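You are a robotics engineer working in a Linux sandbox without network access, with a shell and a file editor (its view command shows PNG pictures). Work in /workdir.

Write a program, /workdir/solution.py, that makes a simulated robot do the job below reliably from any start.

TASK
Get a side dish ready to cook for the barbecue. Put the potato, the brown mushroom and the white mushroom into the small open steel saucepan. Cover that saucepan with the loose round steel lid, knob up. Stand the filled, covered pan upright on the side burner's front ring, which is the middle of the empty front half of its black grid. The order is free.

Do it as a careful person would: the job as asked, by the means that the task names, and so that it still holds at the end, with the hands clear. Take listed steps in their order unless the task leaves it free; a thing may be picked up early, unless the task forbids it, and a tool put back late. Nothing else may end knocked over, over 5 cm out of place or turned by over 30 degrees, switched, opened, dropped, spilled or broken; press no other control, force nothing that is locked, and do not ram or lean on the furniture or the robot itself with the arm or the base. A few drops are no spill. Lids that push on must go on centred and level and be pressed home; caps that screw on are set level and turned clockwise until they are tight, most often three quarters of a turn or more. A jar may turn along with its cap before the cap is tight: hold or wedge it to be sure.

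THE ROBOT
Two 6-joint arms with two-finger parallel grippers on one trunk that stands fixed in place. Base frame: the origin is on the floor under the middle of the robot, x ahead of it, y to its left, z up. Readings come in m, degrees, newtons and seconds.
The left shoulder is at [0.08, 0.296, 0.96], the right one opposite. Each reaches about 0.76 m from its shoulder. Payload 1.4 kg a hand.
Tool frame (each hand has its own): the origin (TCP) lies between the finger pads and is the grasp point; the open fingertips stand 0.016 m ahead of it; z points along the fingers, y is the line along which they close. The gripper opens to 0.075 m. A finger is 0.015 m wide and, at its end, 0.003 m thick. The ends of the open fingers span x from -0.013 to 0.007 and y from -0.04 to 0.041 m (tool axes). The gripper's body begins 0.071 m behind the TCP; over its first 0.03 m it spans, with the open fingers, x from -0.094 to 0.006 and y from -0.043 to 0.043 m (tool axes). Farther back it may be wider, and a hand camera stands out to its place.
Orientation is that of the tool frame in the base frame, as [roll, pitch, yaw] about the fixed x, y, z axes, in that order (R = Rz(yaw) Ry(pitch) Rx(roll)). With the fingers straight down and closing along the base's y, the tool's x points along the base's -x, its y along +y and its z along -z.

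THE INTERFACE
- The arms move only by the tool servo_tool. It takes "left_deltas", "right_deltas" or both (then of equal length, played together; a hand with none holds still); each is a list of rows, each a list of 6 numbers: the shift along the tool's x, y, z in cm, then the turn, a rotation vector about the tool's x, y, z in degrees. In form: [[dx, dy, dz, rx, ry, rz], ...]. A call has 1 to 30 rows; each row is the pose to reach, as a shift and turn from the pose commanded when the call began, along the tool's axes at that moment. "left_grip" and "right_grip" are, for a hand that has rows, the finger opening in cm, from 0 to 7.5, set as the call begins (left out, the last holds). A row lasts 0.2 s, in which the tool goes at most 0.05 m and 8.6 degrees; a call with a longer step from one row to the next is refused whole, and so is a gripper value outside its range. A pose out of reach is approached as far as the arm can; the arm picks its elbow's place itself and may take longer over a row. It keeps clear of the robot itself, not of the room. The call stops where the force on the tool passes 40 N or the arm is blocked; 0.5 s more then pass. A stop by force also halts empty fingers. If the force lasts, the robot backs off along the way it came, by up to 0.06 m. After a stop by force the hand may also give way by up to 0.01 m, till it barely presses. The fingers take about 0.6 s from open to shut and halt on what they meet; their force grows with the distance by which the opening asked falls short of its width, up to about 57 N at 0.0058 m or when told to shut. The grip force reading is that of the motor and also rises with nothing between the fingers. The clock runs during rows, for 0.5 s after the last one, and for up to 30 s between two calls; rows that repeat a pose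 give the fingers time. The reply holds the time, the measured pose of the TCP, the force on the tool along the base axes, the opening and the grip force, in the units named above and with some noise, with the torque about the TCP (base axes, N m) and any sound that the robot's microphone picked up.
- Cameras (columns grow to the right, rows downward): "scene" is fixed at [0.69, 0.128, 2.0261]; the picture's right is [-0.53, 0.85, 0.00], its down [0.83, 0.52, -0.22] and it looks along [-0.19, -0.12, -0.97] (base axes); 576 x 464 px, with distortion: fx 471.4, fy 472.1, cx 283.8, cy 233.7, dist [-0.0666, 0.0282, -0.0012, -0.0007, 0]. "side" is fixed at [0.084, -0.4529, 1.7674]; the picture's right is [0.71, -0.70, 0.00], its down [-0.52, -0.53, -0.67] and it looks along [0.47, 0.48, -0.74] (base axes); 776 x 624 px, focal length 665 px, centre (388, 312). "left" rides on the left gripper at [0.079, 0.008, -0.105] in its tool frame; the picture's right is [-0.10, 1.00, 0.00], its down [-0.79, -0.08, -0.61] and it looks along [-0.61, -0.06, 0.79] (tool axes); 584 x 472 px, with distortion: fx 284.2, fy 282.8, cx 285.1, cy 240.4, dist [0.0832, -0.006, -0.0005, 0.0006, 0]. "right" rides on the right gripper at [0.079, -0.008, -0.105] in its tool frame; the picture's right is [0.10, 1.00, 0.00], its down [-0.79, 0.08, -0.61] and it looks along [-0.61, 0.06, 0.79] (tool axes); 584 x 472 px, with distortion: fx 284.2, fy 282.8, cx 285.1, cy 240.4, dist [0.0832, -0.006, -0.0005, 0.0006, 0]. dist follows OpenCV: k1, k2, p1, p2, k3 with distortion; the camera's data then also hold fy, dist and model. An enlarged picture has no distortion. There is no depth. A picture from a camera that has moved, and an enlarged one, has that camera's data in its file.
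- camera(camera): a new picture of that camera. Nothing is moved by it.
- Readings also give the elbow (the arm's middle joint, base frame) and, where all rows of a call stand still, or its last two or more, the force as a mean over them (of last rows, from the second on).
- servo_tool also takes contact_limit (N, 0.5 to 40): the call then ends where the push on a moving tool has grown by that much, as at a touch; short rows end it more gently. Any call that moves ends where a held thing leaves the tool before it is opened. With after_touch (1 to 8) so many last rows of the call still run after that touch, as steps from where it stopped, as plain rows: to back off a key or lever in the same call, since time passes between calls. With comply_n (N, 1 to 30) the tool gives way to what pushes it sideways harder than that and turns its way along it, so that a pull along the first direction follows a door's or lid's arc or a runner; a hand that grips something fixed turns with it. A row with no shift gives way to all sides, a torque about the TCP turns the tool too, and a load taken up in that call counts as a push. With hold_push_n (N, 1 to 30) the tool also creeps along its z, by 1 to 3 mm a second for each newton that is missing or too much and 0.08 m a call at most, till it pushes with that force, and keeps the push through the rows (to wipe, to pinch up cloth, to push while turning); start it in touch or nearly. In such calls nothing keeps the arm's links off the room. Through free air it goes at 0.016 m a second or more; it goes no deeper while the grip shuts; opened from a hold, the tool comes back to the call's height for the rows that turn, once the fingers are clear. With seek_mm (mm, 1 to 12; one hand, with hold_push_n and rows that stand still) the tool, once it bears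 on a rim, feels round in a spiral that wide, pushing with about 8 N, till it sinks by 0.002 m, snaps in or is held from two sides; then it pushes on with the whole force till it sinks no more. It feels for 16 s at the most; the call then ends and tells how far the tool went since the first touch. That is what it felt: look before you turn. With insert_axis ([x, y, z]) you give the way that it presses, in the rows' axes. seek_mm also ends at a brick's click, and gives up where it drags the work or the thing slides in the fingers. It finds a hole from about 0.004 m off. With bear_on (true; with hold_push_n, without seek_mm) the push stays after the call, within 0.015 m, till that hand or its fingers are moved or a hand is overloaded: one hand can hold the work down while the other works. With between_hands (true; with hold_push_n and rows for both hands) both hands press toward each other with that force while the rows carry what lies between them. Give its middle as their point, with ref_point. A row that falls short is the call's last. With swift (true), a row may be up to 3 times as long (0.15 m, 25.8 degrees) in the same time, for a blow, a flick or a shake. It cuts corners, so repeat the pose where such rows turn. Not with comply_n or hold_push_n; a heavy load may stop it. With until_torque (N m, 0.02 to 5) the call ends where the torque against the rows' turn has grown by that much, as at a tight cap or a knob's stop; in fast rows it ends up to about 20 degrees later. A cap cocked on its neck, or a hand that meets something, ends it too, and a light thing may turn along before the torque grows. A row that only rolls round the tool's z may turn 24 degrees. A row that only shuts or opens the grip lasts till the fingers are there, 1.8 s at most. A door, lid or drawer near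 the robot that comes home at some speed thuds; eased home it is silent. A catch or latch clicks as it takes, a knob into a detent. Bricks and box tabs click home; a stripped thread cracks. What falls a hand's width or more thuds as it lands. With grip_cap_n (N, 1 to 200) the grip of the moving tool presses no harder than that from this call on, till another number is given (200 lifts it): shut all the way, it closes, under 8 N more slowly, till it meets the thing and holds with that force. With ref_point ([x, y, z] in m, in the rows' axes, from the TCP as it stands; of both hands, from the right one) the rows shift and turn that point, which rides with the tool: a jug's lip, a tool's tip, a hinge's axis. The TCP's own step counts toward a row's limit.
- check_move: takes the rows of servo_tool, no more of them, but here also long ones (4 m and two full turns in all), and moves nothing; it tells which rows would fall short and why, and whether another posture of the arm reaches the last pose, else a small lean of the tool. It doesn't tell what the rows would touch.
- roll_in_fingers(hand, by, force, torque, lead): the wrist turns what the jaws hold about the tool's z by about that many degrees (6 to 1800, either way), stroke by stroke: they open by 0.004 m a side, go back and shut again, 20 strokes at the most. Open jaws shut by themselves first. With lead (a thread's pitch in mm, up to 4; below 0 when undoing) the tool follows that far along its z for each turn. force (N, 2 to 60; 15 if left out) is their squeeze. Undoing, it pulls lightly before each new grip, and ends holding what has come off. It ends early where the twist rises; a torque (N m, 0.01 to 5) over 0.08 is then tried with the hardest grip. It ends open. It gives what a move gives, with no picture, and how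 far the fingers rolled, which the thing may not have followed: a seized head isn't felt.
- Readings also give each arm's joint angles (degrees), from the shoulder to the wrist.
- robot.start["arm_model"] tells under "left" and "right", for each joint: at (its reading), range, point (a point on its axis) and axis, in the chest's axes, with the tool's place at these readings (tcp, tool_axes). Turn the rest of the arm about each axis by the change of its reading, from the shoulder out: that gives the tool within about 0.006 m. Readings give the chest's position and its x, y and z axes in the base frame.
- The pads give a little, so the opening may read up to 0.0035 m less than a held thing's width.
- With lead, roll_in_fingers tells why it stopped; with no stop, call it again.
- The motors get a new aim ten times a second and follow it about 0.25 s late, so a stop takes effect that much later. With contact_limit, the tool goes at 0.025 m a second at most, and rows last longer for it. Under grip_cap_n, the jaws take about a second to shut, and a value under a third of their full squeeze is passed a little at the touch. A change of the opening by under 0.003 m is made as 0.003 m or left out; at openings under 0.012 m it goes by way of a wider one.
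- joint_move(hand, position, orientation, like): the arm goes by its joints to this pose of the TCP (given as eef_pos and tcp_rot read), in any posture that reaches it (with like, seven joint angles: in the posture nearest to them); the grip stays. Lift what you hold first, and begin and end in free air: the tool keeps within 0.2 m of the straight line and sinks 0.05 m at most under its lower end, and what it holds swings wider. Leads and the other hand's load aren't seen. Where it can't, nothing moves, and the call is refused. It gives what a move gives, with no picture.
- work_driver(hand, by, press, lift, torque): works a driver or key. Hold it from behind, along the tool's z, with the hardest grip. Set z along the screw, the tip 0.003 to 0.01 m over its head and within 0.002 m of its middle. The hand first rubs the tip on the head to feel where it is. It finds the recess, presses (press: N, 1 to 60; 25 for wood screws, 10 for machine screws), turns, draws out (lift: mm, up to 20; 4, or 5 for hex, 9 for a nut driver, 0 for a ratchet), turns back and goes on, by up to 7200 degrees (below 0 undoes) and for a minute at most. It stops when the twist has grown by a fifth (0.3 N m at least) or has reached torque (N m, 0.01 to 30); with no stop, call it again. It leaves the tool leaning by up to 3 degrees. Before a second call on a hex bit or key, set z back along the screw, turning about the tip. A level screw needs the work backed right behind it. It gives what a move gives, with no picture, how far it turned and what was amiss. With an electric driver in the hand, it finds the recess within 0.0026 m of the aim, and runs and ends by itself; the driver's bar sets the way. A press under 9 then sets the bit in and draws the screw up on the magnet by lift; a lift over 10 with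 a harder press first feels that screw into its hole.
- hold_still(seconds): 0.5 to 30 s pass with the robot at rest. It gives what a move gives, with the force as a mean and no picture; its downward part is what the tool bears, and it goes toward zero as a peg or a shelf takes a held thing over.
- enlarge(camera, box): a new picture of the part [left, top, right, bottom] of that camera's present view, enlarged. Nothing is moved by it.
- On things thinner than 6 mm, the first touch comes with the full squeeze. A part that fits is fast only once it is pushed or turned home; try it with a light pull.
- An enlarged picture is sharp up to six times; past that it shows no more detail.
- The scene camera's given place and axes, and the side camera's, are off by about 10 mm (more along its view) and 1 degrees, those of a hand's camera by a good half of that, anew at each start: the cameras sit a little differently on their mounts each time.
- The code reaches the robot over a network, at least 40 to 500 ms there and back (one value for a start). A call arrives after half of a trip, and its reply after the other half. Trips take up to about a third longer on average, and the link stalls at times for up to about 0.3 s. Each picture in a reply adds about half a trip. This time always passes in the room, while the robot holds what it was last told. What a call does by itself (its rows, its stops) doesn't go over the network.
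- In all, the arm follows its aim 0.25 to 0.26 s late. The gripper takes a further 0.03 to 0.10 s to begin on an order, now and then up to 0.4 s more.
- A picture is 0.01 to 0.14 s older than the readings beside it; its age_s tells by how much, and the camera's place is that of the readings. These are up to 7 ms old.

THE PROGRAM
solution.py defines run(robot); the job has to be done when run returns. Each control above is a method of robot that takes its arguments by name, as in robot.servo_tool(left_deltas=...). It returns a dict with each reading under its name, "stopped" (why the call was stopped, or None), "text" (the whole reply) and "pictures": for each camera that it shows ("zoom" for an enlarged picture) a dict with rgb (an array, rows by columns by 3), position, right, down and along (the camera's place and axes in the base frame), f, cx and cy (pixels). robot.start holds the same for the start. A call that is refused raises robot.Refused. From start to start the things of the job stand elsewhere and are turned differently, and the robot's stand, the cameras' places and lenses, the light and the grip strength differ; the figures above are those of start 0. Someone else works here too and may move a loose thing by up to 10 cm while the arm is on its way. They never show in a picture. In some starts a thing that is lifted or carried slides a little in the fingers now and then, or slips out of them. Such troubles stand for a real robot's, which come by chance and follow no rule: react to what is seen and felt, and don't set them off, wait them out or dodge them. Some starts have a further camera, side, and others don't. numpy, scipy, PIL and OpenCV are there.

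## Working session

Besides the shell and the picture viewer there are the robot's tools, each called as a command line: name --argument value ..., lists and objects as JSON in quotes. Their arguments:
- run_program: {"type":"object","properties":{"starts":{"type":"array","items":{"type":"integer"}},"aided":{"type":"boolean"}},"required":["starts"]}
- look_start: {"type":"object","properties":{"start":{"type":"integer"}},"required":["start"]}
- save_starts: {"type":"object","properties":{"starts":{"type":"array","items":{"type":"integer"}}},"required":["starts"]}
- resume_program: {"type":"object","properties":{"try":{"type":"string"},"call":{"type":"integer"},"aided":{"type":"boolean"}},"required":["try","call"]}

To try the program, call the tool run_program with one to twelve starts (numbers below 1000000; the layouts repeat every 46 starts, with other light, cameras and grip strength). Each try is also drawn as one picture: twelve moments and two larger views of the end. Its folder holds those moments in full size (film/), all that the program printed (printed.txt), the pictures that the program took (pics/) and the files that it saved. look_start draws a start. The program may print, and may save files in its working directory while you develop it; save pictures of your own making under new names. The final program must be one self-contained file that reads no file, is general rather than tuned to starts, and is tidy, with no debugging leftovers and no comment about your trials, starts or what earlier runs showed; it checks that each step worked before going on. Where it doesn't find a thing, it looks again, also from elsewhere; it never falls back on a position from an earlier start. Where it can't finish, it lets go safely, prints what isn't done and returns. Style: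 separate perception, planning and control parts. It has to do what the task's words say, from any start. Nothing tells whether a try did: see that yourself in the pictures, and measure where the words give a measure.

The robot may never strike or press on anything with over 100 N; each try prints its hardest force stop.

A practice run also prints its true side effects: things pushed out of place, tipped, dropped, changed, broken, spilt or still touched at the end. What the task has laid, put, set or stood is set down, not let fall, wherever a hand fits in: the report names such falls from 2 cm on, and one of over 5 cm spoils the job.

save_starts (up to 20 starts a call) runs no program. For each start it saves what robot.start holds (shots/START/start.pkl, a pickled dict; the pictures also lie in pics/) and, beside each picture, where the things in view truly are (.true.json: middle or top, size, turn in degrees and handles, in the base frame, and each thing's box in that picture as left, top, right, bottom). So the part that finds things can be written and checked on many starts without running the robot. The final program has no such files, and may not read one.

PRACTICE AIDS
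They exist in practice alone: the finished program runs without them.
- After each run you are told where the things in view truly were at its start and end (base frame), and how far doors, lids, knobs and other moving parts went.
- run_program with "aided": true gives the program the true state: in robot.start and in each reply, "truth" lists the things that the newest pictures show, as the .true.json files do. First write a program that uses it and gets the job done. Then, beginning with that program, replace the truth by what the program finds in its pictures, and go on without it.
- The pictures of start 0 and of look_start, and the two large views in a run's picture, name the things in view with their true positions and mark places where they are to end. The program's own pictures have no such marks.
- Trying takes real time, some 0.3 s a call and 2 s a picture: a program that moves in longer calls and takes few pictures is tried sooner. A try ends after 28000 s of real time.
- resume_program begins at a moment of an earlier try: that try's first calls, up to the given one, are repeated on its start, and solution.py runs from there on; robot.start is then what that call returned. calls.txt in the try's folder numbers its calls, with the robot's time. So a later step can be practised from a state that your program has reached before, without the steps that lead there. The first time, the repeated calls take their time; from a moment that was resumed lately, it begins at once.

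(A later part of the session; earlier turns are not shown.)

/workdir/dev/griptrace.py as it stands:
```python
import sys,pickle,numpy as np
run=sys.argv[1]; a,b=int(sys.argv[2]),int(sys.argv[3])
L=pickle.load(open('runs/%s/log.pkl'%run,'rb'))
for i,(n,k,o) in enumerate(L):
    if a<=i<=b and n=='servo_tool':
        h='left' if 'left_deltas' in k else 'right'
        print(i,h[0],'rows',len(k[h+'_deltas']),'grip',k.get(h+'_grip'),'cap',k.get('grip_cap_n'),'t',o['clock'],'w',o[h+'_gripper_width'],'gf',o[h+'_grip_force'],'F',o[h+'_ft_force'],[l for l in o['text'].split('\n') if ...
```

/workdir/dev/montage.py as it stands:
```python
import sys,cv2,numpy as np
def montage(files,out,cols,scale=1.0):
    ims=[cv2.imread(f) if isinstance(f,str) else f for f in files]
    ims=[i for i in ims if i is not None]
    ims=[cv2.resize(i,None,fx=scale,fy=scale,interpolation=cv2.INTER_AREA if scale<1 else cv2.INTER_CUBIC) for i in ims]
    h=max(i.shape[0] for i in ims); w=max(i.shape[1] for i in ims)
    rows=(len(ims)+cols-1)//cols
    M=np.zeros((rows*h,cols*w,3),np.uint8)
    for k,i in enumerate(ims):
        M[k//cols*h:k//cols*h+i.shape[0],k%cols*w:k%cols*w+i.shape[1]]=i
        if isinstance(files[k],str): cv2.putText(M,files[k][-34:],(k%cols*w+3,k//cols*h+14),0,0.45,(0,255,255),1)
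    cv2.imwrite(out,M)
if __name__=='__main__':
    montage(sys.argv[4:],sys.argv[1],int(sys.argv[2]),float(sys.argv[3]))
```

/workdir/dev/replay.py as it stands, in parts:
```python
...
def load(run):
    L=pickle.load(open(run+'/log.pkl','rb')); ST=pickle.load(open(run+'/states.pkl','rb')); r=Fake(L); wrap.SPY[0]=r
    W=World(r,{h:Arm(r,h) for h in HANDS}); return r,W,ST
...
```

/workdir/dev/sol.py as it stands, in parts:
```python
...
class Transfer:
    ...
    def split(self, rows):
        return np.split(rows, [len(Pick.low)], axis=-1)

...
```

```bash
cd /workdir && python3 dev/griptrace.py 016_start23 110 205 | cut -c1-200; awk '$1>=97 && $1<=170' runs/016_start23/dbg.txt | cut -c1-170
```

```text
111 l rows 7 grip None cap None t 252.1 w 0.071 gf 0.0 F [-5.2, 3.2, -1.9] ["left joints allow a turn about the tool's z of: [140.0, -90.0]"]
113 l rows 2 grip 0.0 cap 4.0 t 255.6 w 0.0466 gf 2.7 F [-3.4, 1.5, 0.1] ['left_mean force: [-2.53, 1.59, -0.17]', 'right_mean force: [0.74, 0.23, 0.7]', "left joints allow a turn about the tool's z o
115 l rows 18 grip None cap None t 268.2 w 0.0466 gf 2.8 F [-3.3, 0.5, -0.6] ["left joints allow a turn about the tool's z of: [150.0, -70.0]"]
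118 l rows 6 grip None cap None t 272.0 w 0.0466 gf 2.6 F [-5.8, 1.9, -1.5] ["left joints allow a turn about the tool's z of: [150.0, -80.0]"]
119 l rows 3 grip None cap None t 273.3 w 0.0466 gf 2.9 F [-5.7, 1.5, -1.1] ["left joints allow a turn about the tool's z of: [150.0, -80.0]"]
121 l rows 9 grip None cap None t 277.3 w 0.0459 gf 3.5 F [-6.9, 2.9, 0.8] ["left joints allow a turn about the tool's z of: [150.0, -80.0]"]
122 l rows 3 grip None cap None t 278.6 w 0.0459 gf 2.8 F [-1.7, 0.5, 4.9] ["left joints allow a turn about the tool's z of: [150.0, -80.0]"]
123 l rows 3 grip None cap None t 279.9 w 0.0459 gf 2.4 F [-3.3, 2.2, 7.1] ["left joints allow a turn about the tool's z of: [150.0, -80.0]"]
124 l rows 3 grip None cap None t 281.2 w 0.0459 gf 1.8 F [-1.7, 1.9, 8.1] ["left joints allow a turn about the tool's z of: [150.0, -80.0]"]
126 l rows 12 grip None cap None t 286.1 w 0.0414 gf 13.9 F [-3.4, 3.7, 11.6] ["left joints allow a turn about the tool's z of: [150.0, -80.0]"]
127 l rows 3 grip None cap None t 288.4 w 0.0396 gf 7.6 F [0.4, -0.1, 0.4] ["left joints allow a turn about the tool's z of: [150.0, -80.0]", 'stops so far: 1', 'stopped in row 3 (left hand): the arm 
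129 l rows 2 grip 0.0 cap 4.0 t 290.4 w 0.0396 gf 7.6 F [1.2, -1.0, 0.1] ['left_mean force: [2.08, -0.42, 0.51]', 'right_mean force: [0.18, 0.19, 0.14]', "left joints allow a turn about the tool's z o
130 l rows 5 grip None cap None t 292.1 w 0.0392 gf 6.6 F [10.8, -3.3, -0.3] ["left joints allow a turn about the tool's z of: [150.0, -80.0]", 'stops so far: 1']
133 l rows 13 grip None cap None t 306.4 w 0.0392 gf 6.4 F [3.2, -0.3, -0.7] ["left joints allow a turn about the tool's z of: [170.0, -60.0]", 'stops so far: 1']
136 l rows 6 grip None cap None t 310.0 w 0.0392 gf 6.4 F [0.9, -1.4, -1.4] ["left joints allow a turn about the tool's z of: [170.0, -60.0]", 'stops so far: 1']
137 l rows 3 grip None cap None t 311.3 w 0.0392 gf 7.0 F [4.5, -3.7, 1.2] ["left joints allow a turn about the tool's z of: [170.0, -60.0]", 'stops so far: 1']
139 l rows 8 grip None cap None t 314.6 w 0.0392 gf 7.0 F [-6.9, 3.1, -0.8] ["left joints allow a turn about the tool's z of: [170.0, -60.0]", 'stops so far: 1']
140 l rows 3 grip None cap None t 315.9 w 0.0392 gf 6.0 F [-0.4, -0.6, 2.2] ["left joints allow a turn about the tool's z of: [170.0, -60.0]", 'stops so far: 1']
141 l rows 3 grip None cap None t 317.2 w 0.0392 gf 6.5 F [0.0, 0.4, 2.5] ["left joints allow a turn about the tool's z of: [170.0, -60.0]", 'stops so far: 1']
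142 l rows 3 grip None cap None t 318.5 w 0.0392 gf 6.1 F [-5.9, 3.6, 1.9] ["left joints allow a turn about the tool's z of: [170.0, -60.0]", 'stops so far: 1']
144 l rows 10 grip None cap None t 322.5 w 0.0392 gf 5.7 F [-4.6, 4.1, 6.3] ["left joints allow a turn about the tool's z of: [170.0, -70.0]", 'stops so far: 1']
145 l rows 3 grip None cap None t 323.8 w 0.0392 gf 4.5 F [-0.5, 1.0, 11.7] ["left joints allow a turn about the tool's z of: [170.0, -70.0]", 'stops so far: 1']
146 l rows 3 grip None cap None t 325.6 w 0.0392 gf 6.4 F [-0.1, -0.3, 1.1] ["left joints allow a turn about the tool's z of: [170.0, -60.0]", 'stops so far: 2', 'stopped in row 3 (left hand): the arm
148 l rows 2 grip 0.0 cap 4.0 t 327.6 w 0.0392 gf 6.8 F [-1.5, 1.2, -0.7] ['left_mean force: [-1.1, 0.77, -0.72]', 'right_mean force: [-0.05, 0.02, 0.16]', "left joints allow a turn about the tool's z
149 l rows 6 grip None cap None t 329.5 w 0.0392 gf 6.3 F [-8.0, 5.2, -4.1] ["left joints allow a turn about the tool's z of: [170.0, -60.0]", 'stops so far: 2']
152 l rows 15 grip None cap None t 342.0 w 0.0392 gf 6.0 F [-2.1, 1.9, -2.0] ["left joints allow a turn about the tool's z of: [130.0, -110.0]", 'stops so far: 2']
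155 l rows 5 grip None cap None t 345.8 w 0.0392 gf 6.4 F [-5.4, 3.2, -2.3] ["left joints allow a turn about the tool's z of: [130.0, -110.0]", 'stops so far: 2']
156 l rows 3 grip None cap None t 347.1 w 0.0392 gf 6.6 F [-4.7, 4.3, -2.4] ["left joints allow a turn about the tool's z of: [130.0, -110.0]", 'stops so far: 2']
158 l rows 7 grip None cap None t 350.1 w 0.0392 gf 6.6 F [-7.4, 5.0, -2.2] ["left joints allow a turn about the tool's z of: [130.0, -110.0]", 'stops so far: 2']
160 l rows 6 grip None cap None t 353.1 w 0.0392 gf 6.7 F [-7.7, 5.2, -3.4] ["left joints allow a turn about the tool's z of: [130.0, -110.0]", 'stops so far: 2']
162 l rows 5 grip None cap None t 356.1 w 0.0392 gf 6.8 F [-2.5, 0.5, 0.7] ["left joints allow a turn about the tool's z of: [130.0, -110.0]", 'stops so far: 2']
164 l rows 2 grip 5.64 cap 200.0 t 358.2 w 0.0562 gf 0.1 F [-0.8, 1.2, 0.6] ['left_mean force: [-1.65, 1.83, -0.16]', 'right_mean force: [0.24, -0.04, -0.15]', "left joints allow a turn about the tool
165 l rows 9 grip None cap None t 360.7 w 0.0562 gf 0.1 F [0.8, 0.4, -0.7] ["left joints allow a turn about the tool's z of: [120.0, -110.0]", 'stops so far: 2']
166 l rows 17 grip None cap None t 366.4 w 0.0562 gf 0.0 F [3.5, -2.4, 3.6] ["left joints allow a turn about the tool's z of: [120.0, -110.0]", 'stops so far: 2']
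167 l rows 17 grip None cap None t 370.5 w 0.0562 gf 0.1 F [1.2, -2.0, 1.6] ["left joints allow a turn about the tool's z of: [130.0, -130.0]", 'stops so far: 2']
171 r rows 2 grip 7.139999999999999 cap 200.0 t 387.8 w 0.0707 gf 0.0 F [-0.1, -0.5, -0.1] ['left_mean force: [-0.5, -0.39, -0.61]', 'right_mean force: [-0.22, 0.16, 0.08]', "right joints allow a turn
172 r rows 26 grip None cap None t 395.2 w 0.0707 gf 0.1 F [-1.3, -2.2, 0.6] ["right joints allow a turn about the tool's z of: [110.0, -130.0]", 'stops so far: 2']
175 r rows 8 grip None cap None t 402.1 w 0.0707 gf 0.1 F [-2.8, -2.6, 0.9] ["right joints allow a turn about the tool's z of: [110.0, -130.0]", 'stops so far: 2']
176 r rows 3 grip None cap None t 403.4 w 0.0707 gf 0.1 F [0.1, -1.7, 2.0] ["right joints allow a turn about the tool's z of: [110.0, -130.0]", 'stops so far: 2']
177 r rows 3 grip None cap None t 404.7 w 0.0707 gf 0.0 F [-1.3, -2.7, 0.6] ["right joints allow a turn about the tool's z of: [100.0, -130.0]", 'stops so far: 2']
178 r rows 3 grip None cap None t 406.0 w 0.0707 gf 0.0 F [-2.8, -5.1, -0.8] ["right joints allow a turn about the tool's z of: [110.0, -130.0]", 'stops so far: 2']
181 r rows 7 grip None cap None t 409.9 w 0.0707 gf 0.0 F [-6.0, -5.2, -1.9] ["right joints allow a turn about the tool's z of: [110.0, -130.0]", 'stops so far: 2']
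182 r rows 3 grip None cap None t 411.1 w 0.0707 gf 0.0 F [-4.1, -1.8, -0.9] ["right joints allow a turn about the tool's z of: [110.0, -130.0]", 'stops so far: 2']
184 r rows 6 grip None cap None t 413.7 w 0.0707 gf 0.0 F [-6.2, -5.1, -1.4] ["right joints allow a turn about the tool's z of: [110.0, -130.0]", 'stops so far: 2']
186 r rows 3 grip None cap None t 415.5 w 0.0707 gf 0.0 F [-5.5, -4.3, -0.6] ["right joints allow a turn about the tool's z of: [110.0, -130.0]", 'stops so far: 2']
187 r rows 2 grip 0.0 cap 4.0 t 418.2 w 0.0462 gf 2.7 F [-2.8, -3.2, -0.2] ['left_mean force: [-0.12, -0.47, -0.35]', 'right_mean force: [-4.87, -3.88, -0.81]', "right joints allow a turn about the to
189 r rows 18 grip None cap None t 429.9 w 0.0462 gf 2.2 F [1.0, 1.6, 2.0] ["right joints allow a turn about the tool's z of: [140.0, -90.0]", 'stops so far: 2']
192 r rows 4 grip None cap None t 433.7 w 0.0462 gf 2.5 F [-6.1, -1.7, -2.2] ["right joints allow a turn about the tool's z of: [140.0, -90.0]", 'stops so far: 2']
194 r rows 9 grip None cap None t 437.3 w 0.0462 gf 3.0 F [-4.5, -1.3, -2.6] ["right joints allow a turn about the tool's z of: [140.0, -90.0]", 'stops so far: 2']
196 r rows 7 grip None cap None t 441.2 w 0.0462 gf 2.4 F [-3.7, -1.3, -1.5] ["right joints allow a turn about the tool's z of: [140.0, -90.0]", 'stops so far: 2']
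197 r rows 3 grip None cap None t 442.5 w 0.0462 gf 3.0 F [-1.9, -1.5, 0.1] ["right joints allow a turn about the tool's z of: [140.0, -90.0]", 'stops so far: 2']
198 r rows 3 grip None cap None t 443.8 w 0.0462 gf 2.8 F [-9.6, -2.8, -3.1] ["right joints allow a turn about the tool's z of: [140.0, -90.0]", 'stops so far: 2']
199 r rows 3 grip None cap None t 445.1 w 0.0462 gf 2.8 F [-5.2, -1.0, -1.8] ["right joints allow a turn about the tool's z of: [140.0, -90.0]", 'stops so far: 2']
201 r rows 4 grip None cap None t 447.9 w 0.0462 gf 3.1 F [-14.7, -4.7, -3.9] ["right joints allow a turn about the tool's z of: [140.0, -90.0]", 'stops so far: 2']
203 r rows 2 grip 5.64 cap 200.0 t 449.8 w 0.0562 gf 0.1 F [-3.8, -2.0, -1.2] ['left_mean force: [-0.19, -0.57, -0.38]', 'right_mean force: [-3.73, -1.36, -1.0]', "right joints allow a turn about the 
204 r rows 10 grip None cap None t 452.5 w 0.0562 gf 0.1 F [4.4, 1.4, 0.8] ["right joints allow a turn about the tool's z of: [140.0, -90.0]", 'stops so far: 2']
205 r rows 27 grip None cap None t 460.5 w 0.0562 gf 0.0 F [1.6, -0.3, 2.6] ["right joints allow a turn about the tool's z of: [130.0, -130.0]", 'stops so far: 2']
97   look s S80/92(0,0,0) P65/48(1,-2,-1) B98/48(0,0,0) W97/48(0,0,0) 
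97 SURVEY est  pan 612,-61,920 y-165 | L 208,-283,0 | P 19,-1,28 | B -46,109,26 | W 32,129,26 | ring -9,362,28
97 SURVEY true pan 603,-63,920 y-166 | M -44,110,22 top44 t0 | M 34,128,22 top44 t0 | P 19,-3,30 top57 t0 | L 202,-286,19 top39 t0 | ring -4,360,28
97 PLAN l W MushroomIntoPan 11
97   row -12,50,-15 -2,6 [ 0.18 -0.43  0.24 -0.01  0.04  0.03 -0.42 -0.61 -0.21  0.    0.13]
98   fingers (np.float64(0.07139999999999999),) -> 0.071
98   way 0.9
100   look l S76/32(1,-10,10) B94/17(1,-9,7) W72/48(0,-10,7) 
101   look s G65/28(0,0,0) S83/43(0,0,0) B97/48(0,0,0) W97/48(0,0,0) 
101   replan 8.2
101   way 0.9
105   settle 2,-3,-1,0,-1,0 -> -1,1,-3,0,1,0
106   look l S66/15(0,-4,2) B80/22(0,-4,1) W56/38(0,-4,1) 
107   look s G69/37(0,0,0) S84/43(0,0,0) B97/19(0,0,0) W94/30(0,0,0) 
107   replan 7.8
109   settle 0,-1,2,0,0,0 -> 0,0,1,0,0,0
110   look l S76/8(1,-1,0) B75/27(1,-1,0) W79/31(1,-2,0) 
111   settle 0,0,0,0,0,0 -> 0,0,0,0,0,0
112   look l B48/18(0,0,1) W66/27(0,0,1) 
112   settle 1,-1,1,-1,0,0 -> 1,-1,1,-1,0,0
113   fingers (0, 4.0) -> 0.0466
114   look l B40/17(0,0,0) W64/15(0,-1,1) 
114   replan 7.3
114   way 0.9
116   look l S75/29(0,2,-1) W54/23(1,0,-1) 
117   look s S77/76(0,-1,0) W65/7(-6,2,-1) 
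117   replan 6.4
119   settle 2,5,-2,0,0,0 -> 0,0,-2,0,0,0
120   look l S76/24(0,0,-1) W47/22(0,0,0) 
120   replan 6.2
124   settle -1,0,-19,1,2,1 -> -2,2,-17,1,2,0
125   look l S71/24(-1,-2,-1) W50/18(0,-1,0) 
125   replan 6.3
127 STOP stopped in row 3 (left hand): the arm was blocked (hand on something outside); the commanded pose is now the m
128 Trouble: the left arm was stopped.
128 RECOVER
129   fingers (0, 4.0) -> 0.0396
131   look s G88/142(0,0,0) S83/90(1,-1,0) L82/86(0,0,0) W80/7(-1,0,0) 
132   look s S81/79(0,0,0) P79/43(0,0,-1) W95/8(-1,0,0) 
132 SURVEY est  pan 614,-64,920 y-166 | L 205,-282,-1 | P 19,-1,27 | B -47,111,25 | W -7,43,125 | ring -8,364,28
132 SURVEY true pan 605,-64,920 y-167 | M -46,111,22 top44 t0 | M -6,40,122 top158 t36 | P 18,-4,30 top57 t0 | L 200,-285,19 top39 t0 | ring -6,361,28
132   way 0.9
134   look l S82/75(-4,1,3) W51/19(0,-1,1) 
135   look s S81/74(0,0,0) W98/11(0,0,0) 
135   replan 5.8
137   settle -2,2,8,-1,0,0 -> 0,0,0,0,0,0
138   look l S75/79(1,2,0) W48/21(0,0,0) 
138   replan 5.5
142   settle 2,-1,-17,1,1,0 -> -2,2,-9,1,1,0
143   look l S60/56(-2,0,-2) W38/20(0,0,-1) 
143   replan 5.3
146 STOP stopped in row 3 (left hand): the arm was blocked (hand on something outside); the commanded pose is now the m
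147 Trouble: the left arm was stopped.
147 RECOVER
148   fingers (0, 4.0) -> 0.0392
150   look s G88/160(0,0,0) S78/85(1,-1,0) L81/86(0,0,0) 
151   look s S77/74(0,0,0) P86/37(0,0,0) W72/6(-1,0,0) 
151 SURVEY est  pan 616,-65,921 y-166 | L 204,-281,-1 | P 19,-1,28 | B -48,112,25 | W -39,7,127 | ring -9,365,28
151 SURVEY true pan 606,-64,920 y-167 | M -47,111,22 top44 t0 | M -39,4,123 top159 t29 | P 18,-5,30 top57 t0 | L 199,-285,19 top39 t0 | ring -7,361,28
151   way 0.9
153   look l S76/79(0,1,2) W50/22(-1,-1,1) 
154   look s S80/72(0,0,0) B97/31(0,0,0) W86/10(0,0,0) 
154   replan 12.0
156   settle -1,-2,-6,1,1,0 -> 0,0,-1,0,0,0
157   look l S76/78(-1,0,-1) W60/20(0,0,0) 
157   replan 11.9
158   settle 1,0,-2,0,0,0 -> 1,0,-2,0,0,0
159   look l S61/47(0,0,0) W55/21(0,0,0) 
159   replan 11.8
160   settle 0,0,-1,-1,0,0 -> 0,0,-1,-1,0,0
161   look l S57/43(0,0,-1) W40/9(0,0,0) 
161   replan 11.9
162   settle 1,0,-1,-1,0,1 -> 1,0,-1,-1,0,1
163   look l S66/46(-1,0,0) B86/7(-1,0,0) W56/8(0,0,0) 
163   settle 0,0,-1,-1,0,1 -> 0,0,-1,-1,0,1
163 LETGO W fall 26
164   fingers (np.float64(0.0564),) -> 0.0562
165   way 0.9
169   look s G88/160(0,0,0) S80/104(1,0,0) L81/86(0,0,0) B97/48(0,0,0) 
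170   look s S76/93(0,0,0) P85/39(0,0,0) B98/48(0,0,0) W55/48(3,-2,0) 
170 SURVEY est  pan 615,-63,921 y-167 | L 204,-282,-1 | P 19,-2,28 | B -48,111,25 | W -33,2,53 | ring -10,364,28
170 SURVEY true pan 606,-66,920 y-168 | M -47,113,22 top44 t0 | M -39,1,24 top57 t50 | P 18,-3,30 top57 t0 | L 199,-283,19 top39 t0 | ring -7,363,28
170 PLAN r B MushroomIntoPan 11
170   row 13,50,-11 -4,5 [ 0.41 -0.16  0.28  0.    0.04  0.04  0.82  0.08 -0.09  0.03  0.22]
```

```bash
cd /workdir && cat > dev/grips.py <<'EOF'
import sys,pickle,glob,os,numpy as np
for d in sorted(glob.glob('runs/*')):
    if len(sys.argv)>1 and not any(os.path.basename(d).startswith(a) for a in sys.argv[1:]): continue
    f=d+'/log.pkl'
    if not os.path.exists(f): continue
    try: L=pickle.load(open(f,'rb'))
    except Exception as e: print(d,'bad'); continue
    cur=None
    for i,(n,k,o) in enumerate(L):
        for h in('left','right'):
            if n=='servo_tool' and k.get(h+'_grip') is not None:
                if cur and cur[0]==h: print(' '.join(cur[1])); cur=None
                if k.get('grip_cap_n',200)<100: cur=(h,[os.path.basename(d),str(i),h[0],'cap%g'%k['grip_cap_n'],'ask%.1f'%k[h+'_grip']],[None])
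        if cur and cur[0]+'_grip_force' in o:
            w,g=o[cur[0]+'_gripper_width']*1000,o[cur[0]+'_grip_force']
            if cur[2][0] is None or abs(w-cur[2][0][0])>.25 or abs(g-cur[2][0][1])>1.2: cur[1].append('%.1f/%.1f'%(w,g)); cur[2][0]=(w,g)
    del L
EOF
python3 dev/grips.py
```

```text
008_start0 20 r cap25 ask0.0 63.9/21.2
012_start0 32 r cap20 ask0.0 62.7/16.1
012_start0 72 r cap4 ask0.0 46.1/4.4
012_start0 112 l cap4 ask0.0 47.3/4.5
013_start1 24 r cap20 ask0.0 63.5/16.7 62.6/16.4
013_start1 68 l cap4 ask0.0 46.6/3.3
013_start1 106 l cap4 ask0.0 45.7/5.0 45.7/3.6
013_start13 28 r cap20 ask0.0 63.6/15.3
013_start13 62 r cap4 ask0.0 46.4/3.1
013_start13 98 l cap4 ask0.0 46.4/2.6
013_start2 32 r cap20 ask0.0 65.9/20.5 65.5/19.5
013_start2 76 l cap4 ask0.0 46.8/3.3
013_start2 112 l cap4 ask0.0 47.2/2.3 44.6/5.6
013_start6 30 r cap20 ask0.0 64.4/16.5
013_start6 69 l cap4 ask0.0 46.7/4.1
013_start6 110 l cap4 ask0.0 45.5/7.9 45.5/5.9
015_start23 13 r cap8 ask0.0 0.0/0.1
016_start1 25 r cap20 ask0.0 60.7/16.5 59.6/16.5
016_start1 64 l cap4 ask0.0 45.2/8.0 42.7/6.3
016_start1 107 l cap4 ask0.0 47.0/3.1 44.5/6.1
016_start13 30 r cap20 ask0.0 64.2/16.3 63.6/16.2 62.4/15.4
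016_start13 69 r cap4 ask0.0 46.2/3.4 45.2/4.6
016_start13 117 l cap4 ask0.0 46.8/3.3
016_start23 35 r cap20 ask0.0 59.2/16.2 58.8/19.0
016_start23 75 r cap20 ask0.0 63.6/17.1
016_start23 113 l cap4 ask0.0 46.6/2.7 45.9/3.5 45.9/1.8 41.4/13.9 39.6/7.6
016_start23 129 l cap4 ask0.0 39.6/7.6 39.2/6.6 39.2/4.5 39.2/6.4
016_start23 148 l cap4 ask0.0 39.2/6.8
016_start23 187 r cap4 ask0.0 46.2/2.7
```

```bash
cd /workdir && sed -n 60,70p runs/016_start1/calls.txt | cut -c1-160; cat > solution.py <<'EOF'
def run(robot):
    print(robot.start['clock'], robot.start['left_gripper_width'], robot.start['left_grip_force'])
EOF
```

```text
60 159.7 s servo_tool
61 160.1 s camera
62 162.3 s servo_tool
63 163.8 s servo_tool
64 166.5 s servo_tool
65 166.9 s camera
66 176.6 s servo_tool
67 177.0 s camera
68 178.1 s enlarge
69 181.1 s servo_tool
70 182.5 s servo_tool
```

resume_program --try "016_start1" --call 66 --aided true

```text
start 1: the program ran to its end; ended at 177 s after 0 calls; force stops 0; side effects: mushroom broken; mushroom is still touched; picture: runs/017_start1/film.png
truly, at the start (base frame, m): mushroom middle [0.578, 0.038, 0.942], turned -90.0 degrees; small saucepan middle [0.453, -0.022, 0.986], turned 148.0 degrees; mushroom middle [0.646, -0.005, 0.942], turned -90.0 degrees; potato middle [0.464, -0.236, 0.946], turned 5.0 degrees; small saucepan lid middle [0.529, -0.397, 0.939], turned -68.0 degrees; front ring top [0.783, 0.187, 0.948], turned -122.0 degrees; side burner igniter button middle [0.651, 0.299, 0.828], slid to -0.0 (shut 0.0, open 0.005); rear ring knob middle [0.606, 0.253, 0.766], turned to 0.0 degrees (shut 0.0, open 180.0)
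truly, at the end (base frame, m): mushroom middle [0.523, -0.033, 1.035], turned -80.0 degrees; small saucepan middle [0.453, -0.022, 0.986], turned 148.0 degrees; mushroom middle [0.646, -0.005, 0.942], turned -90.0 degrees; potato middle [0.529, -0.09, 0.95], turned 14.0 degrees; small saucepan lid middle [0.529, -0.397, 0.939], turned -68.0 degrees; front ring top [0.783, 0.187, 0.948], turned -122.0 degrees; rear ring knob middle [0.606, 0.253, 0.766], turned to 0.0 degrees (shut 0.0, open 180.0); side burner igniter button middle [0.651, 0.299, 0.828], slid to -0.0 (shut 0.0, open 0.005)
truly, parts that move: side burner igniter button slides from 0 (shut) to 5 (open) mm: -0 at the start, -0 to -0 on the way, -0 at the end; rear ring knob turns from 0 (shut) to 180 (open) degrees: 0 at the start, 0 to 0 on the way, 0 at the end; front ring knob turns from 0 (shut) to 180 (open) degrees: 0 at the start, 0 to 0 on the way, 0 at the end; side burner drip tray slides from 0 (shut) to 360 (open) mm: 0 at the start, 0 to 0 on the way, 0 at the end
176.6 0.0427 5.9
```

```bash
cd /workdir && cat > solution.py <<'EOF'
def run(robot):
    def g(ask,cap,n=2):
        o=robot.servo_tool(left_deltas=[[0]*6]*n,left_grip=ask,grip_cap_n=cap); print(ask,cap,o['clock'],o['left_gripper_width'],o['left_grip_force'])
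    def h():
        o=robot.hold_still(seconds=1); print('hold',o['clock'],o['left_gripper_width'],o['left_grip_force'])
    g(0,4);h();h();h()
EOF
```

```text
(no output)
```

resume_program --try "016_start1" --call 63 --aided true

```text
start 1: the program ran to its end; ended at 172 s after 4 calls; force stops 0; side effects: mushroom broken; mushroom is still touched; picture: runs/018_start1/film.png
truly, at the start (base frame, m): mushroom middle [0.578, 0.038, 0.942], turned -90.0 degrees; small saucepan middle [0.453, -0.022, 0.986], turned 148.0 degrees; mushroom middle [0.646, -0.005, 0.942], turned -90.0 degrees; potato middle [0.464, -0.236, 0.946], turned 5.0 degrees; small saucepan lid middle [0.529, -0.397, 0.939], turned -68.0 degrees; front ring top [0.783, 0.187, 0.948], turned -122.0 degrees; side burner igniter button middle [0.651, 0.299, 0.828], slid to -0.0 (shut 0.0, open 0.005); rear ring knob middle [0.606, 0.253, 0.766], turned to 0.0 degrees (shut 0.0, open 180.0)
truly, at the end (base frame, m): mushroom middle [0.579, 0.038, 0.942], turned -90.0 degrees; small saucepan middle [0.453, -0.022, 0.986], turned 148.0 degrees; mushroom middle [0.646, -0.005, 0.942], turned -90.0 degrees; potato middle [0.529, -0.09, 0.95], turned 14.0 degrees; small saucepan lid middle [0.529, -0.397, 0.939], turned -68.0 degrees; front ring top [0.783, 0.187, 0.948], turned -122.0 degrees; rear ring knob middle [0.606, 0.253, 0.766], turned to 0.0 degrees (shut 0.0, open 180.0); side burner igniter button middle [0.651, 0.299, 0.828], slid to -0.0 (shut 0.0, open 0.005); pan support middle [0.937, 0.103, 0.911], turned -122.0 degrees; front ring knob middle [0.671, 0.359, 0.761], turned to 0.0 degrees (shut 0.0, open 180.0); side burner drip tray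 middle [0.795, 0.191, 0.65], slid to 0.0 (shut 0.0, open 0.36)
truly, parts that move: side burner igniter button slides from 0 (shut) to 5 (open) mm: -0 at the start, -0 to -0 on the way, -0 at the end; rear ring knob turns from 0 (shut) to 180 (open) degrees: 0 at the start, 0 to 0 on the way, 0 at the end; front ring knob turns from 0 (shut) to 180 (open) degrees: 0 at the start, 0 to 0 on the way, 0 at the end; side burner drip tray slides from 0 (shut) to 360 (open) mm: 0 at the start, 0 to 0 on the way, 0 at the end
0 4 166.5 0.0452 8.6
hold 168.4 0.0427 5.9
hold 170.2 0.0427 6.2
hold 172.0 0.0427 5.9
```

```bash
cd /workdir && cat > solution.py <<'EOF'
def run(robot):
    def g(ask,cap,n=2):
        o=robot.servo_tool(left_deltas=[[0]*6]*n,left_grip=ask,grip_cap_n=cap); print(ask,cap,o['clock'],o['left_gripper_width'],o['left_grip_force'])
    def h():
        o=robot.hold_still(seconds=.5); print('hold',o['clock'],o['left_gripper_width'],o['left_grip_force'])
    for a in (5.5,5.2,4.9,4.6): g(a,200);h()
    g(5.6,200); g(4.6,200);h()
    g(5.6,200); g(4.5,200);h()
    g(5.6,200); g(4.4,200);h()
    g(7.1,200); g(4.6,200);h()
    g(7.1,200); g(4.5,4);h();h()
    g(7.1,200); g(4.5,2);h();h()
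EOF
```

```text
(no output)
```

resume_program --try "016_start1" --call 63 --aided true

```text
start 1: the program ran to its end; ended at 206 s after 28 calls; force stops 0; side effects: mushroom broken; picture: runs/019_start1/film.png
truly, at the start (base frame, m): mushroom middle [0.578, 0.038, 0.942], turned -90.0 degrees; small saucepan middle [0.453, -0.022, 0.986], turned 148.0 degrees; mushroom middle [0.646, -0.005, 0.942], turned -90.0 degrees; potato middle [0.464, -0.236, 0.946], turned 5.0 degrees; small saucepan lid middle [0.529, -0.397, 0.939], turned -68.0 degrees; front ring top [0.783, 0.187, 0.948], turned -122.0 degrees; side burner igniter button middle [0.651, 0.299, 0.828], slid to -0.0 (shut 0.0, open 0.005); rear ring knob middle [0.606, 0.253, 0.766], turned to 0.0 degrees (shut 0.0, open 180.0)
truly, at the end (base frame, m): mushroom middle [0.579, 0.037, 0.942], turned -90.0 degrees; small saucepan middle [0.453, -0.022, 0.986], turned 148.0 degrees; mushroom middle [0.646, -0.005, 0.942], turned -90.0 degrees; potato middle [0.529, -0.09, 0.95], turned 14.0 degrees; small saucepan lid middle [0.529, -0.397, 0.939], turned -68.0 degrees; front ring top [0.783, 0.187, 0.948], turned -122.0 degrees; rear ring knob middle [0.606, 0.253, 0.766], turned to 0.0 degrees (shut 0.0, open 180.0); side burner igniter button middle [0.651, 0.299, 0.828], slid to -0.0 (shut 0.0, open 0.005); pan support middle [0.937, 0.103, 0.911], turned -122.0 degrees; front ring knob middle [0.671, 0.359, 0.761], turned to 0.0 degrees (shut 0.0, open 180.0); side burner drip tray middle [0.795, 0.191, 0.65], slid to 0.0 (shut 0.0, open 0.36)
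truly, parts that move: side burner igniter button slides from 0 (shut) to 5 (open) mm: -0 at the start, -0 to -0 on the way, -0 at the end; rear ring knob turns from 0 (shut) to 180 (open) degrees: 0 at the start, 0 to 0 on the way, 0 at the end; front ring knob turns from 0 (shut) to 180 (open) degrees: 0 at the start, 0 to 0 on the way, 0 at the end; side burner drip tray slides from 0 (shut) to 360 (open) mm: 0 at the start, 0 to 0 on the way, 0 at the end
5.5 200 165.3 0.0551 0.0
hold 166.7 0.0551 0.0
5.2 200 168.0 0.052 0.1
hold 169.3 0.052 0.0
4.9 200 170.6 0.0491 0.3
hold 172.0 0.0491 0.2
4.6 200 173.4 0.0448 9.9
hold 174.8 0.0448 9.7
5.6 200 176.2 0.0558 0.0
4.6 200 178.0 0.0455 6.0
hold 179.4 0.0455 5.9
5.6 200 180.8 0.0556 0.0
4.5 200 182.3 0.0457 5.6
hold 183.6 0.0457 5.9
5.6 200 185.1 0.0556 0.0
4.4 200 186.5 0.0437 10.9
hold 188.0 0.0437 10.9
7.1 200 189.5 0.0707 0.0
4.6 200 190.8 0.045 5.2
hold 192.1 0.045 5.5
7.1 200 193.6 0.0709 0.1
4.5 4 196.3 0.0443 10.0
hold 197.7 0.0452 0.1
hold 199.0 0.0452 0.1
7.1 200 200.6 0.0713 0.0
4.5 2 203.5 0.0432 0.1
hold 204.8 0.0432 0.0
hold 206.2 0.0432 0.2
```

```bash
cd /workdir && ls runs/019_start1/film runs/016_start1/pics | head -40; python3 dev/montage.py /tmp/m.jpg 2 1.2 runs/016_start1/look_061.jpg runs/016_start1/look_065.jpg runs/016_start1/look_103.jpg runs/016_start1/look_108.jpg
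```

```text
runs/016_start1/pics:
000_left.json
000_left.png
000_right.json
000_right.png
000_scene.json
000_scene.png
000_side.json
000_side.png
004_left.json
004_left.png
008_right.json
008_right.png
009_scene.json
009_scene.png
010_zoom.json
010_zoom.png
011_left.json
011_left.png
013_right.json
013_right.png
017_right.json
017_right.png
019_zoom.json
019_zoom.png
024_right.json
024_right.png
025_zoom.json
025_zoom.png
029_right.json
029_right.png
031_right.json
031_right.png
034_right.json
034_right.png
037_right.json
037_right.png
038_zoom.json
038_zoom.png
044_right.json
```

View /tmp/m.jpg

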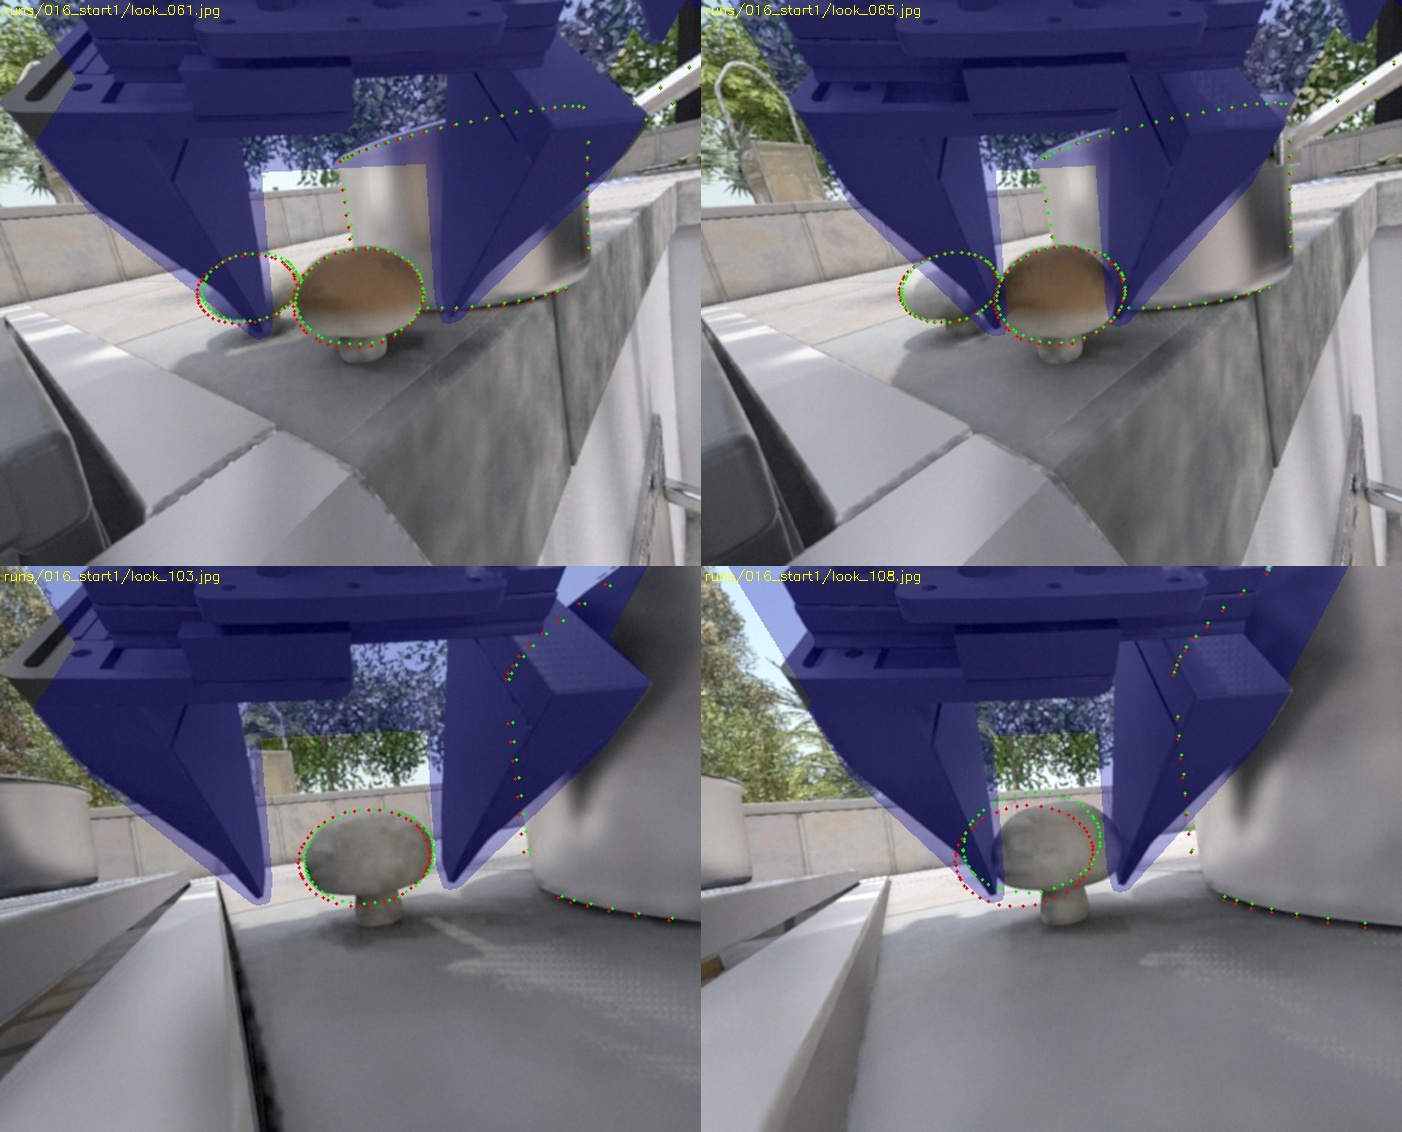

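View /workdir/runs/019_start1/film.png

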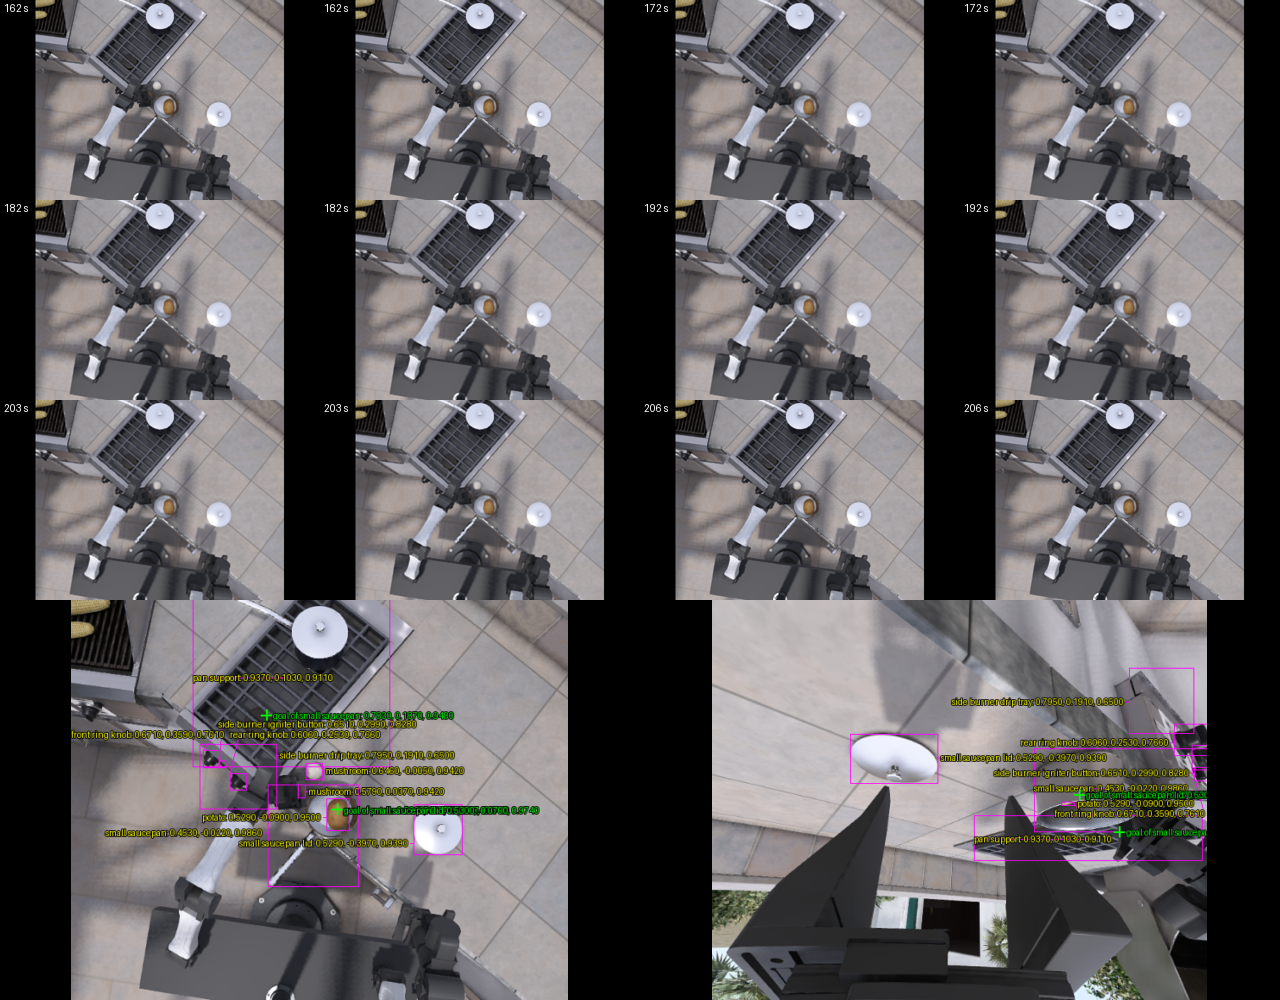

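```bash
cd /workdir && cat > solution.py <<'EOF'
def run(robot):
    def g(ask,cap,n=2):
        o=robot.servo_tool(left_deltas=[[0]*6]*n,left_grip=ask,grip_cap_n=cap); return '%.1f/%.1f'%(1000*o['left_gripper_width'],o['left_grip_force'])
    def h():
        o=robot.hold_still(seconds=.5); return '%.1f/%.1f'%(1000*o['left_gripper_width'],o['left_grip_force'])
    for cap in (1,2):
        for wide in (7.1,7.1,7.1,6.5,6,5.6,5.4,5.3,5.2,5.1):
            g(wide,200); print(cap,wide,g(0,cap),h(),h())
EOF
```

```text
(no output)
```

resume_program --try "016_start1" --call 63 --aided true

```text
start 1: the program ran to its end; ended at 294 s after 80 calls; force stops 0; side effects: mushroom broken; mushroom is still touched; picture: runs/020_start1/film.png
truly, at the start (base frame, m): mushroom middle [0.578, 0.038, 0.942], turned -90.0 degrees; small saucepan middle [0.453, -0.022, 0.986], turned 148.0 degrees; mushroom middle [0.646, -0.005, 0.942], turned -90.0 degrees; potato middle [0.464, -0.236, 0.946], turned 5.0 degrees; small saucepan lid middle [0.529, -0.397, 0.939], turned -68.0 degrees; front ring top [0.783, 0.187, 0.948], turned -122.0 degrees; side burner igniter button middle [0.651, 0.299, 0.828], slid to -0.0 (shut 0.0, open 0.005); rear ring knob middle [0.606, 0.253, 0.766], turned to 0.0 degrees (shut 0.0, open 180.0)
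truly, at the end (base frame, m): mushroom middle [0.577, 0.036, 0.942], turned -93.0 degrees; small saucepan middle [0.453, -0.022, 0.986], turned 148.0 degrees; mushroom middle [0.646, -0.005, 0.942], turned -90.0 degrees; potato middle [0.529, -0.09, 0.95], turned 14.0 degrees; small saucepan lid middle [0.529, -0.397, 0.939], turned -68.0 degrees; front ring top [0.783, 0.187, 0.948], turned -122.0 degrees; rear ring knob middle [0.606, 0.253, 0.766], turned to 0.0 degrees (shut 0.0, open 180.0); side burner igniter button middle [0.651, 0.299, 0.828], slid to -0.0 (shut 0.0, open 0.005); pan support middle [0.937, 0.103, 0.911], turned -122.0 degrees; front ring knob middle [0.671, 0.359, 0.761], turned to 0.0 degrees (shut 0.0, open 180.0); side burner drip tray middle [0.795, 0.191, 0.65], slid to 0.0 (shut 0.0, open 0.36)
truly, parts that move: side burner igniter button slides from 0 (shut) to 5 (open) mm: -0 at the start, -0 to -0 on the way, -0 at the end; rear ring knob turns from 0 (shut) to 180 (open) degrees: 0 at the start, 0 to 0 on the way, 0 at the end; front ring knob turns from 0 (shut) to 180 (open) degrees: 0 at the start, 0 to 0 on the way, 0 at the end; side burner drip tray slides from 0 (shut) to 360 (open) mm: 0 at the start, 0 to 0 on the way, 0 at the end
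1 7.1 46.6/3.2 46.6/3.8 46.6/3.3
1 7.1 45.9/5.5 41.8/17.2 42.7/5.1
1 7.1 43.4/3.8 43.4/3.5 43.4/3.7
1 6.5 43.9/2.8 43.9/2.0 43.9/3.2
1 6 44.3/2.4 44.3/1.8 44.3/2.0
1 5.6 43.7/3.0 43.7/2.9 43.7/2.8
1 5.4 44.3/2.5 44.1/2.0 44.1/2.3
1 5.3 43.7/2.8 43.7/2.7 43.7/2.7
1 5.2 44.8/1.2 44.8/1.3 44.8/0.5
1 5.1 44.3/2.0 44.3/1.9 44.3/2.2
2 7.1 43.7/2.8 43.7/3.2 43.7/3.3
2 7.1 43.4/3.2 43.4/3.5 43.4/3.5
2 7.1 43.9/2.1 43.9/2.4 43.9/2.4
2 6.5 44.3/2.2 44.3/1.8 44.3/1.3
2 6 44.5/1.8 44.5/1.8 44.5/1.6
2 5.6 43.9/2.2 43.9/2.6 43.9/2.7
2 5.4 42.3/6.9 42.1/5.6 42.1/6.0
2 5.3 43.6/2.4 43.6/1.9 43.6/2.3
2 5.2 41.9/6.3 41.9/5.7 41.9/5.9
2 5.1 42.8/3.1 42.8/3.6 42.8/3.7
```

```bash
cd /workdir && cat > solution.py <<'EOF'
def run(robot):
    def g(ask,cap,n=2):
        o=robot.servo_tool(left_deltas=[[0]*6]*n,left_grip=ask,grip_cap_n=cap); return '%.1f/%.1f'%(1000*o['left_gripper_width'],o['left_grip_force'])
    def h():
        o=robot.hold_still(seconds=.5); return '%.1f/%.1f'%(1000*o['left_gripper_width'],o['left_grip_force'])
    for ask in (4.95,4.9,4.85,4.8,4.75,4.7):
        out=[]
        for wide in (5.6,5.6,5.6,5.4,5.4,5.4):
            g(wide,200); out.append(g(ask,200))
        print(ask,*out,h())
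EOF
```

```text
(no output)
```

resume_program --try "016_start1" --call 63 --aided true

```text
start 1: the program ran to its end; ended at 294 s after 78 calls; force stops 0; side effects: mushroom broken; picture: runs/021_start1/film.png
truly, at the start (base frame, m): mushroom middle [0.578, 0.038, 0.942], turned -90.0 degrees; small saucepan middle [0.453, -0.022, 0.986], turned 148.0 degrees; mushroom middle [0.646, -0.005, 0.942], turned -90.0 degrees; potato middle [0.464, -0.236, 0.946], turned 5.0 degrees; small saucepan lid middle [0.529, -0.397, 0.939], turned -68.0 degrees; front ring top [0.783, 0.187, 0.948], turned -122.0 degrees; side burner igniter button middle [0.651, 0.299, 0.828], slid to -0.0 (shut 0.0, open 0.005); rear ring knob middle [0.606, 0.253, 0.766], turned to 0.0 degrees (shut 0.0, open 180.0)
truly, at the end (base frame, m): mushroom middle [0.577, 0.037, 0.942], turned -92.0 degrees; small saucepan middle [0.453, -0.022, 0.986], turned 148.0 degrees; mushroom middle [0.646, -0.005, 0.942], turned -90.0 degrees; potato middle [0.529, -0.09, 0.95], turned 14.0 degrees; small saucepan lid middle [0.529, -0.397, 0.939], turned -68.0 degrees; front ring top [0.783, 0.187, 0.948], turned -122.0 degrees; rear ring knob middle [0.606, 0.253, 0.766], turned to 0.0 degrees (shut 0.0, open 180.0); side burner igniter button middle [0.651, 0.299, 0.828], slid to -0.0 (shut 0.0, open 0.005); pan support middle [0.937, 0.103, 0.911], turned -122.0 degrees; front ring knob middle [0.671, 0.359, 0.761], turned to 0.0 degrees (shut 0.0, open 180.0); side burner drip tray middle [0.795, 0.191, 0.65], slid to 0.0 (shut 0.0, open 0.36)
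truly, parts that move: side burner igniter button slides from 0 (shut) to 5 (open) mm: -0 at the start, -0 to -0 on the way, -0 at the end; rear ring knob turns from 0 (shut) to 180 (open) degrees: 0 at the start, 0 to 0 on the way, 0 at the end; front ring knob turns from 0 (shut) to 180 (open) degrees: 0 at the start, 0 to 0 on the way, 0 at the end; side burner drip tray slides from 0 (shut) to 360 (open) mm: 0 at the start, 0 to 0 on the way, 0 at the end
4.95 50.0/0.0 49.0/0.3 49.1/0.2 49.1/0.3 49.1/0.2 49.3/0.1 49.3/0.1
4.9 49.3/0.5 49.3/0.0 49.3/0.2 49.3/0.1 49.3/0.0 49.3/0.0 49.3/0.0
4.85 48.4/0.9 48.6/0.4 48.8/0.6 48.8/0.3 48.8/0.7 49.0/0.4 49.0/0.3
4.8 48.1/0.9 48.2/0.6 46.4/3.7 46.4/3.3 46.4/3.5 46.4/4.3 46.4/4.2
4.75 47.3/0.1 47.3/0.0 47.3/0.2 47.3/0.0 47.3/0.1 47.3/0.1 47.3/0.1
4.7 47.3/0.2 47.3/0.0 47.3/0.1 47.3/0.1 47.3/0.1 47.3/0.0 47.3/0.1
```

```bash
cd /workdir && for d in runs/012_start0 runs/013_start2 runs/013_start6 runs/016_start13 runs/016_start23 runs/016_start1; do python3 - $d <<'EOF'
import sys,pickle,numpy as np
L=pickle.load(open(sys.argv[1]+'/log.pkl','rb'))
dt=[L[i][2]['clock']-L[i-1][2]['clock'] for i in range(1,len(L)) if L[i][0]=='camera' and 'clock' in L[i][2] and 'clock' in L[i-1][2] and L[i-1][0]=='servo_tool']
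print(sys.argv[1],np.percentile(dt,[10,50]).round(2),[i for i,(n,k,o) in enumerate(L) if k.get('grip_cap_n')==4])
EOF
done
```

```text
Traceback (most recent call last):
  File "<stdin>", line 4, in <module>
IndexError: index -1 is out of bounds for axis 0 with size 0
Traceback (most recent call last):
  File "<stdin>", line 4, in <module>
IndexError: index -1 is out of bounds for axis 0 with size 0
Traceback (most recent call last):
  File "<stdin>", line 4, in <module>
IndexError: index -1 is out of bounds for axis 0 with size 0
Traceback (most recent call last):
  File "<stdin>", line 4, in <module>
IndexError: index -1 is out of bounds for axis 0 with size 0
Traceback (most recent call last):
  File "<stdin>", line 4, in <module>
IndexError: index -1 is out of bounds for axis 0 with size 0
Traceback (most recent call last):
  File "<stdin>", line 4, in <module>
IndexError: index -1 is out of bounds for axis 0 with size 0
```

```bash
cd /workdir && for d in runs/012_start0 runs/013_start2 runs/013_start6 runs/016_start13 runs/016_start23 runs/016_start1; do python3 - $d <<'EOF'
import sys,pickle,numpy as np
L=pickle.load(open(sys.argv[1]+'/log.pkl','rb'))
C=[l.split() for l in open(sys.argv[1]+'/calls.txt') if l[0].isdigit()]
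dt=[float(b[1])-float(a[1]) for a,b in zip(C,C[1:]) if b[3]=='camera' and a[3]=='servo_tool']
print(sys.argv[1],np.percentile(dt,[10,50]).round(2),[i for i,(n,k,o) in enumerate(L) if k.get('grip_cap_n')==4])
EOF
done; python3 - <<'EOF'
import pickle
L=pickle.load(open('/workdir/runs/016_start1/log.pkl','rb'))
print({k:(v if k not in('pictures','truth') else '') for k,v in L[65][2].items()})
EOF
```

```text
runs/012_start0 [0.  0.1] [72, 112]
runs/013_start2 [0.4 0.4] [76, 112]
runs/013_start6 [0.1 0.1] [69, 110]
runs/016_start13 [0.3 0.3] [69, 117]
runs/016_start23 [0.2 0.2] [113, 129, 148, 187]
runs/016_start1 [0.3 0.4] [64, 107]
{'stopped': None, 'text': 'taken', 'taken': '', 'truth': '', 'pictures': ''}
```

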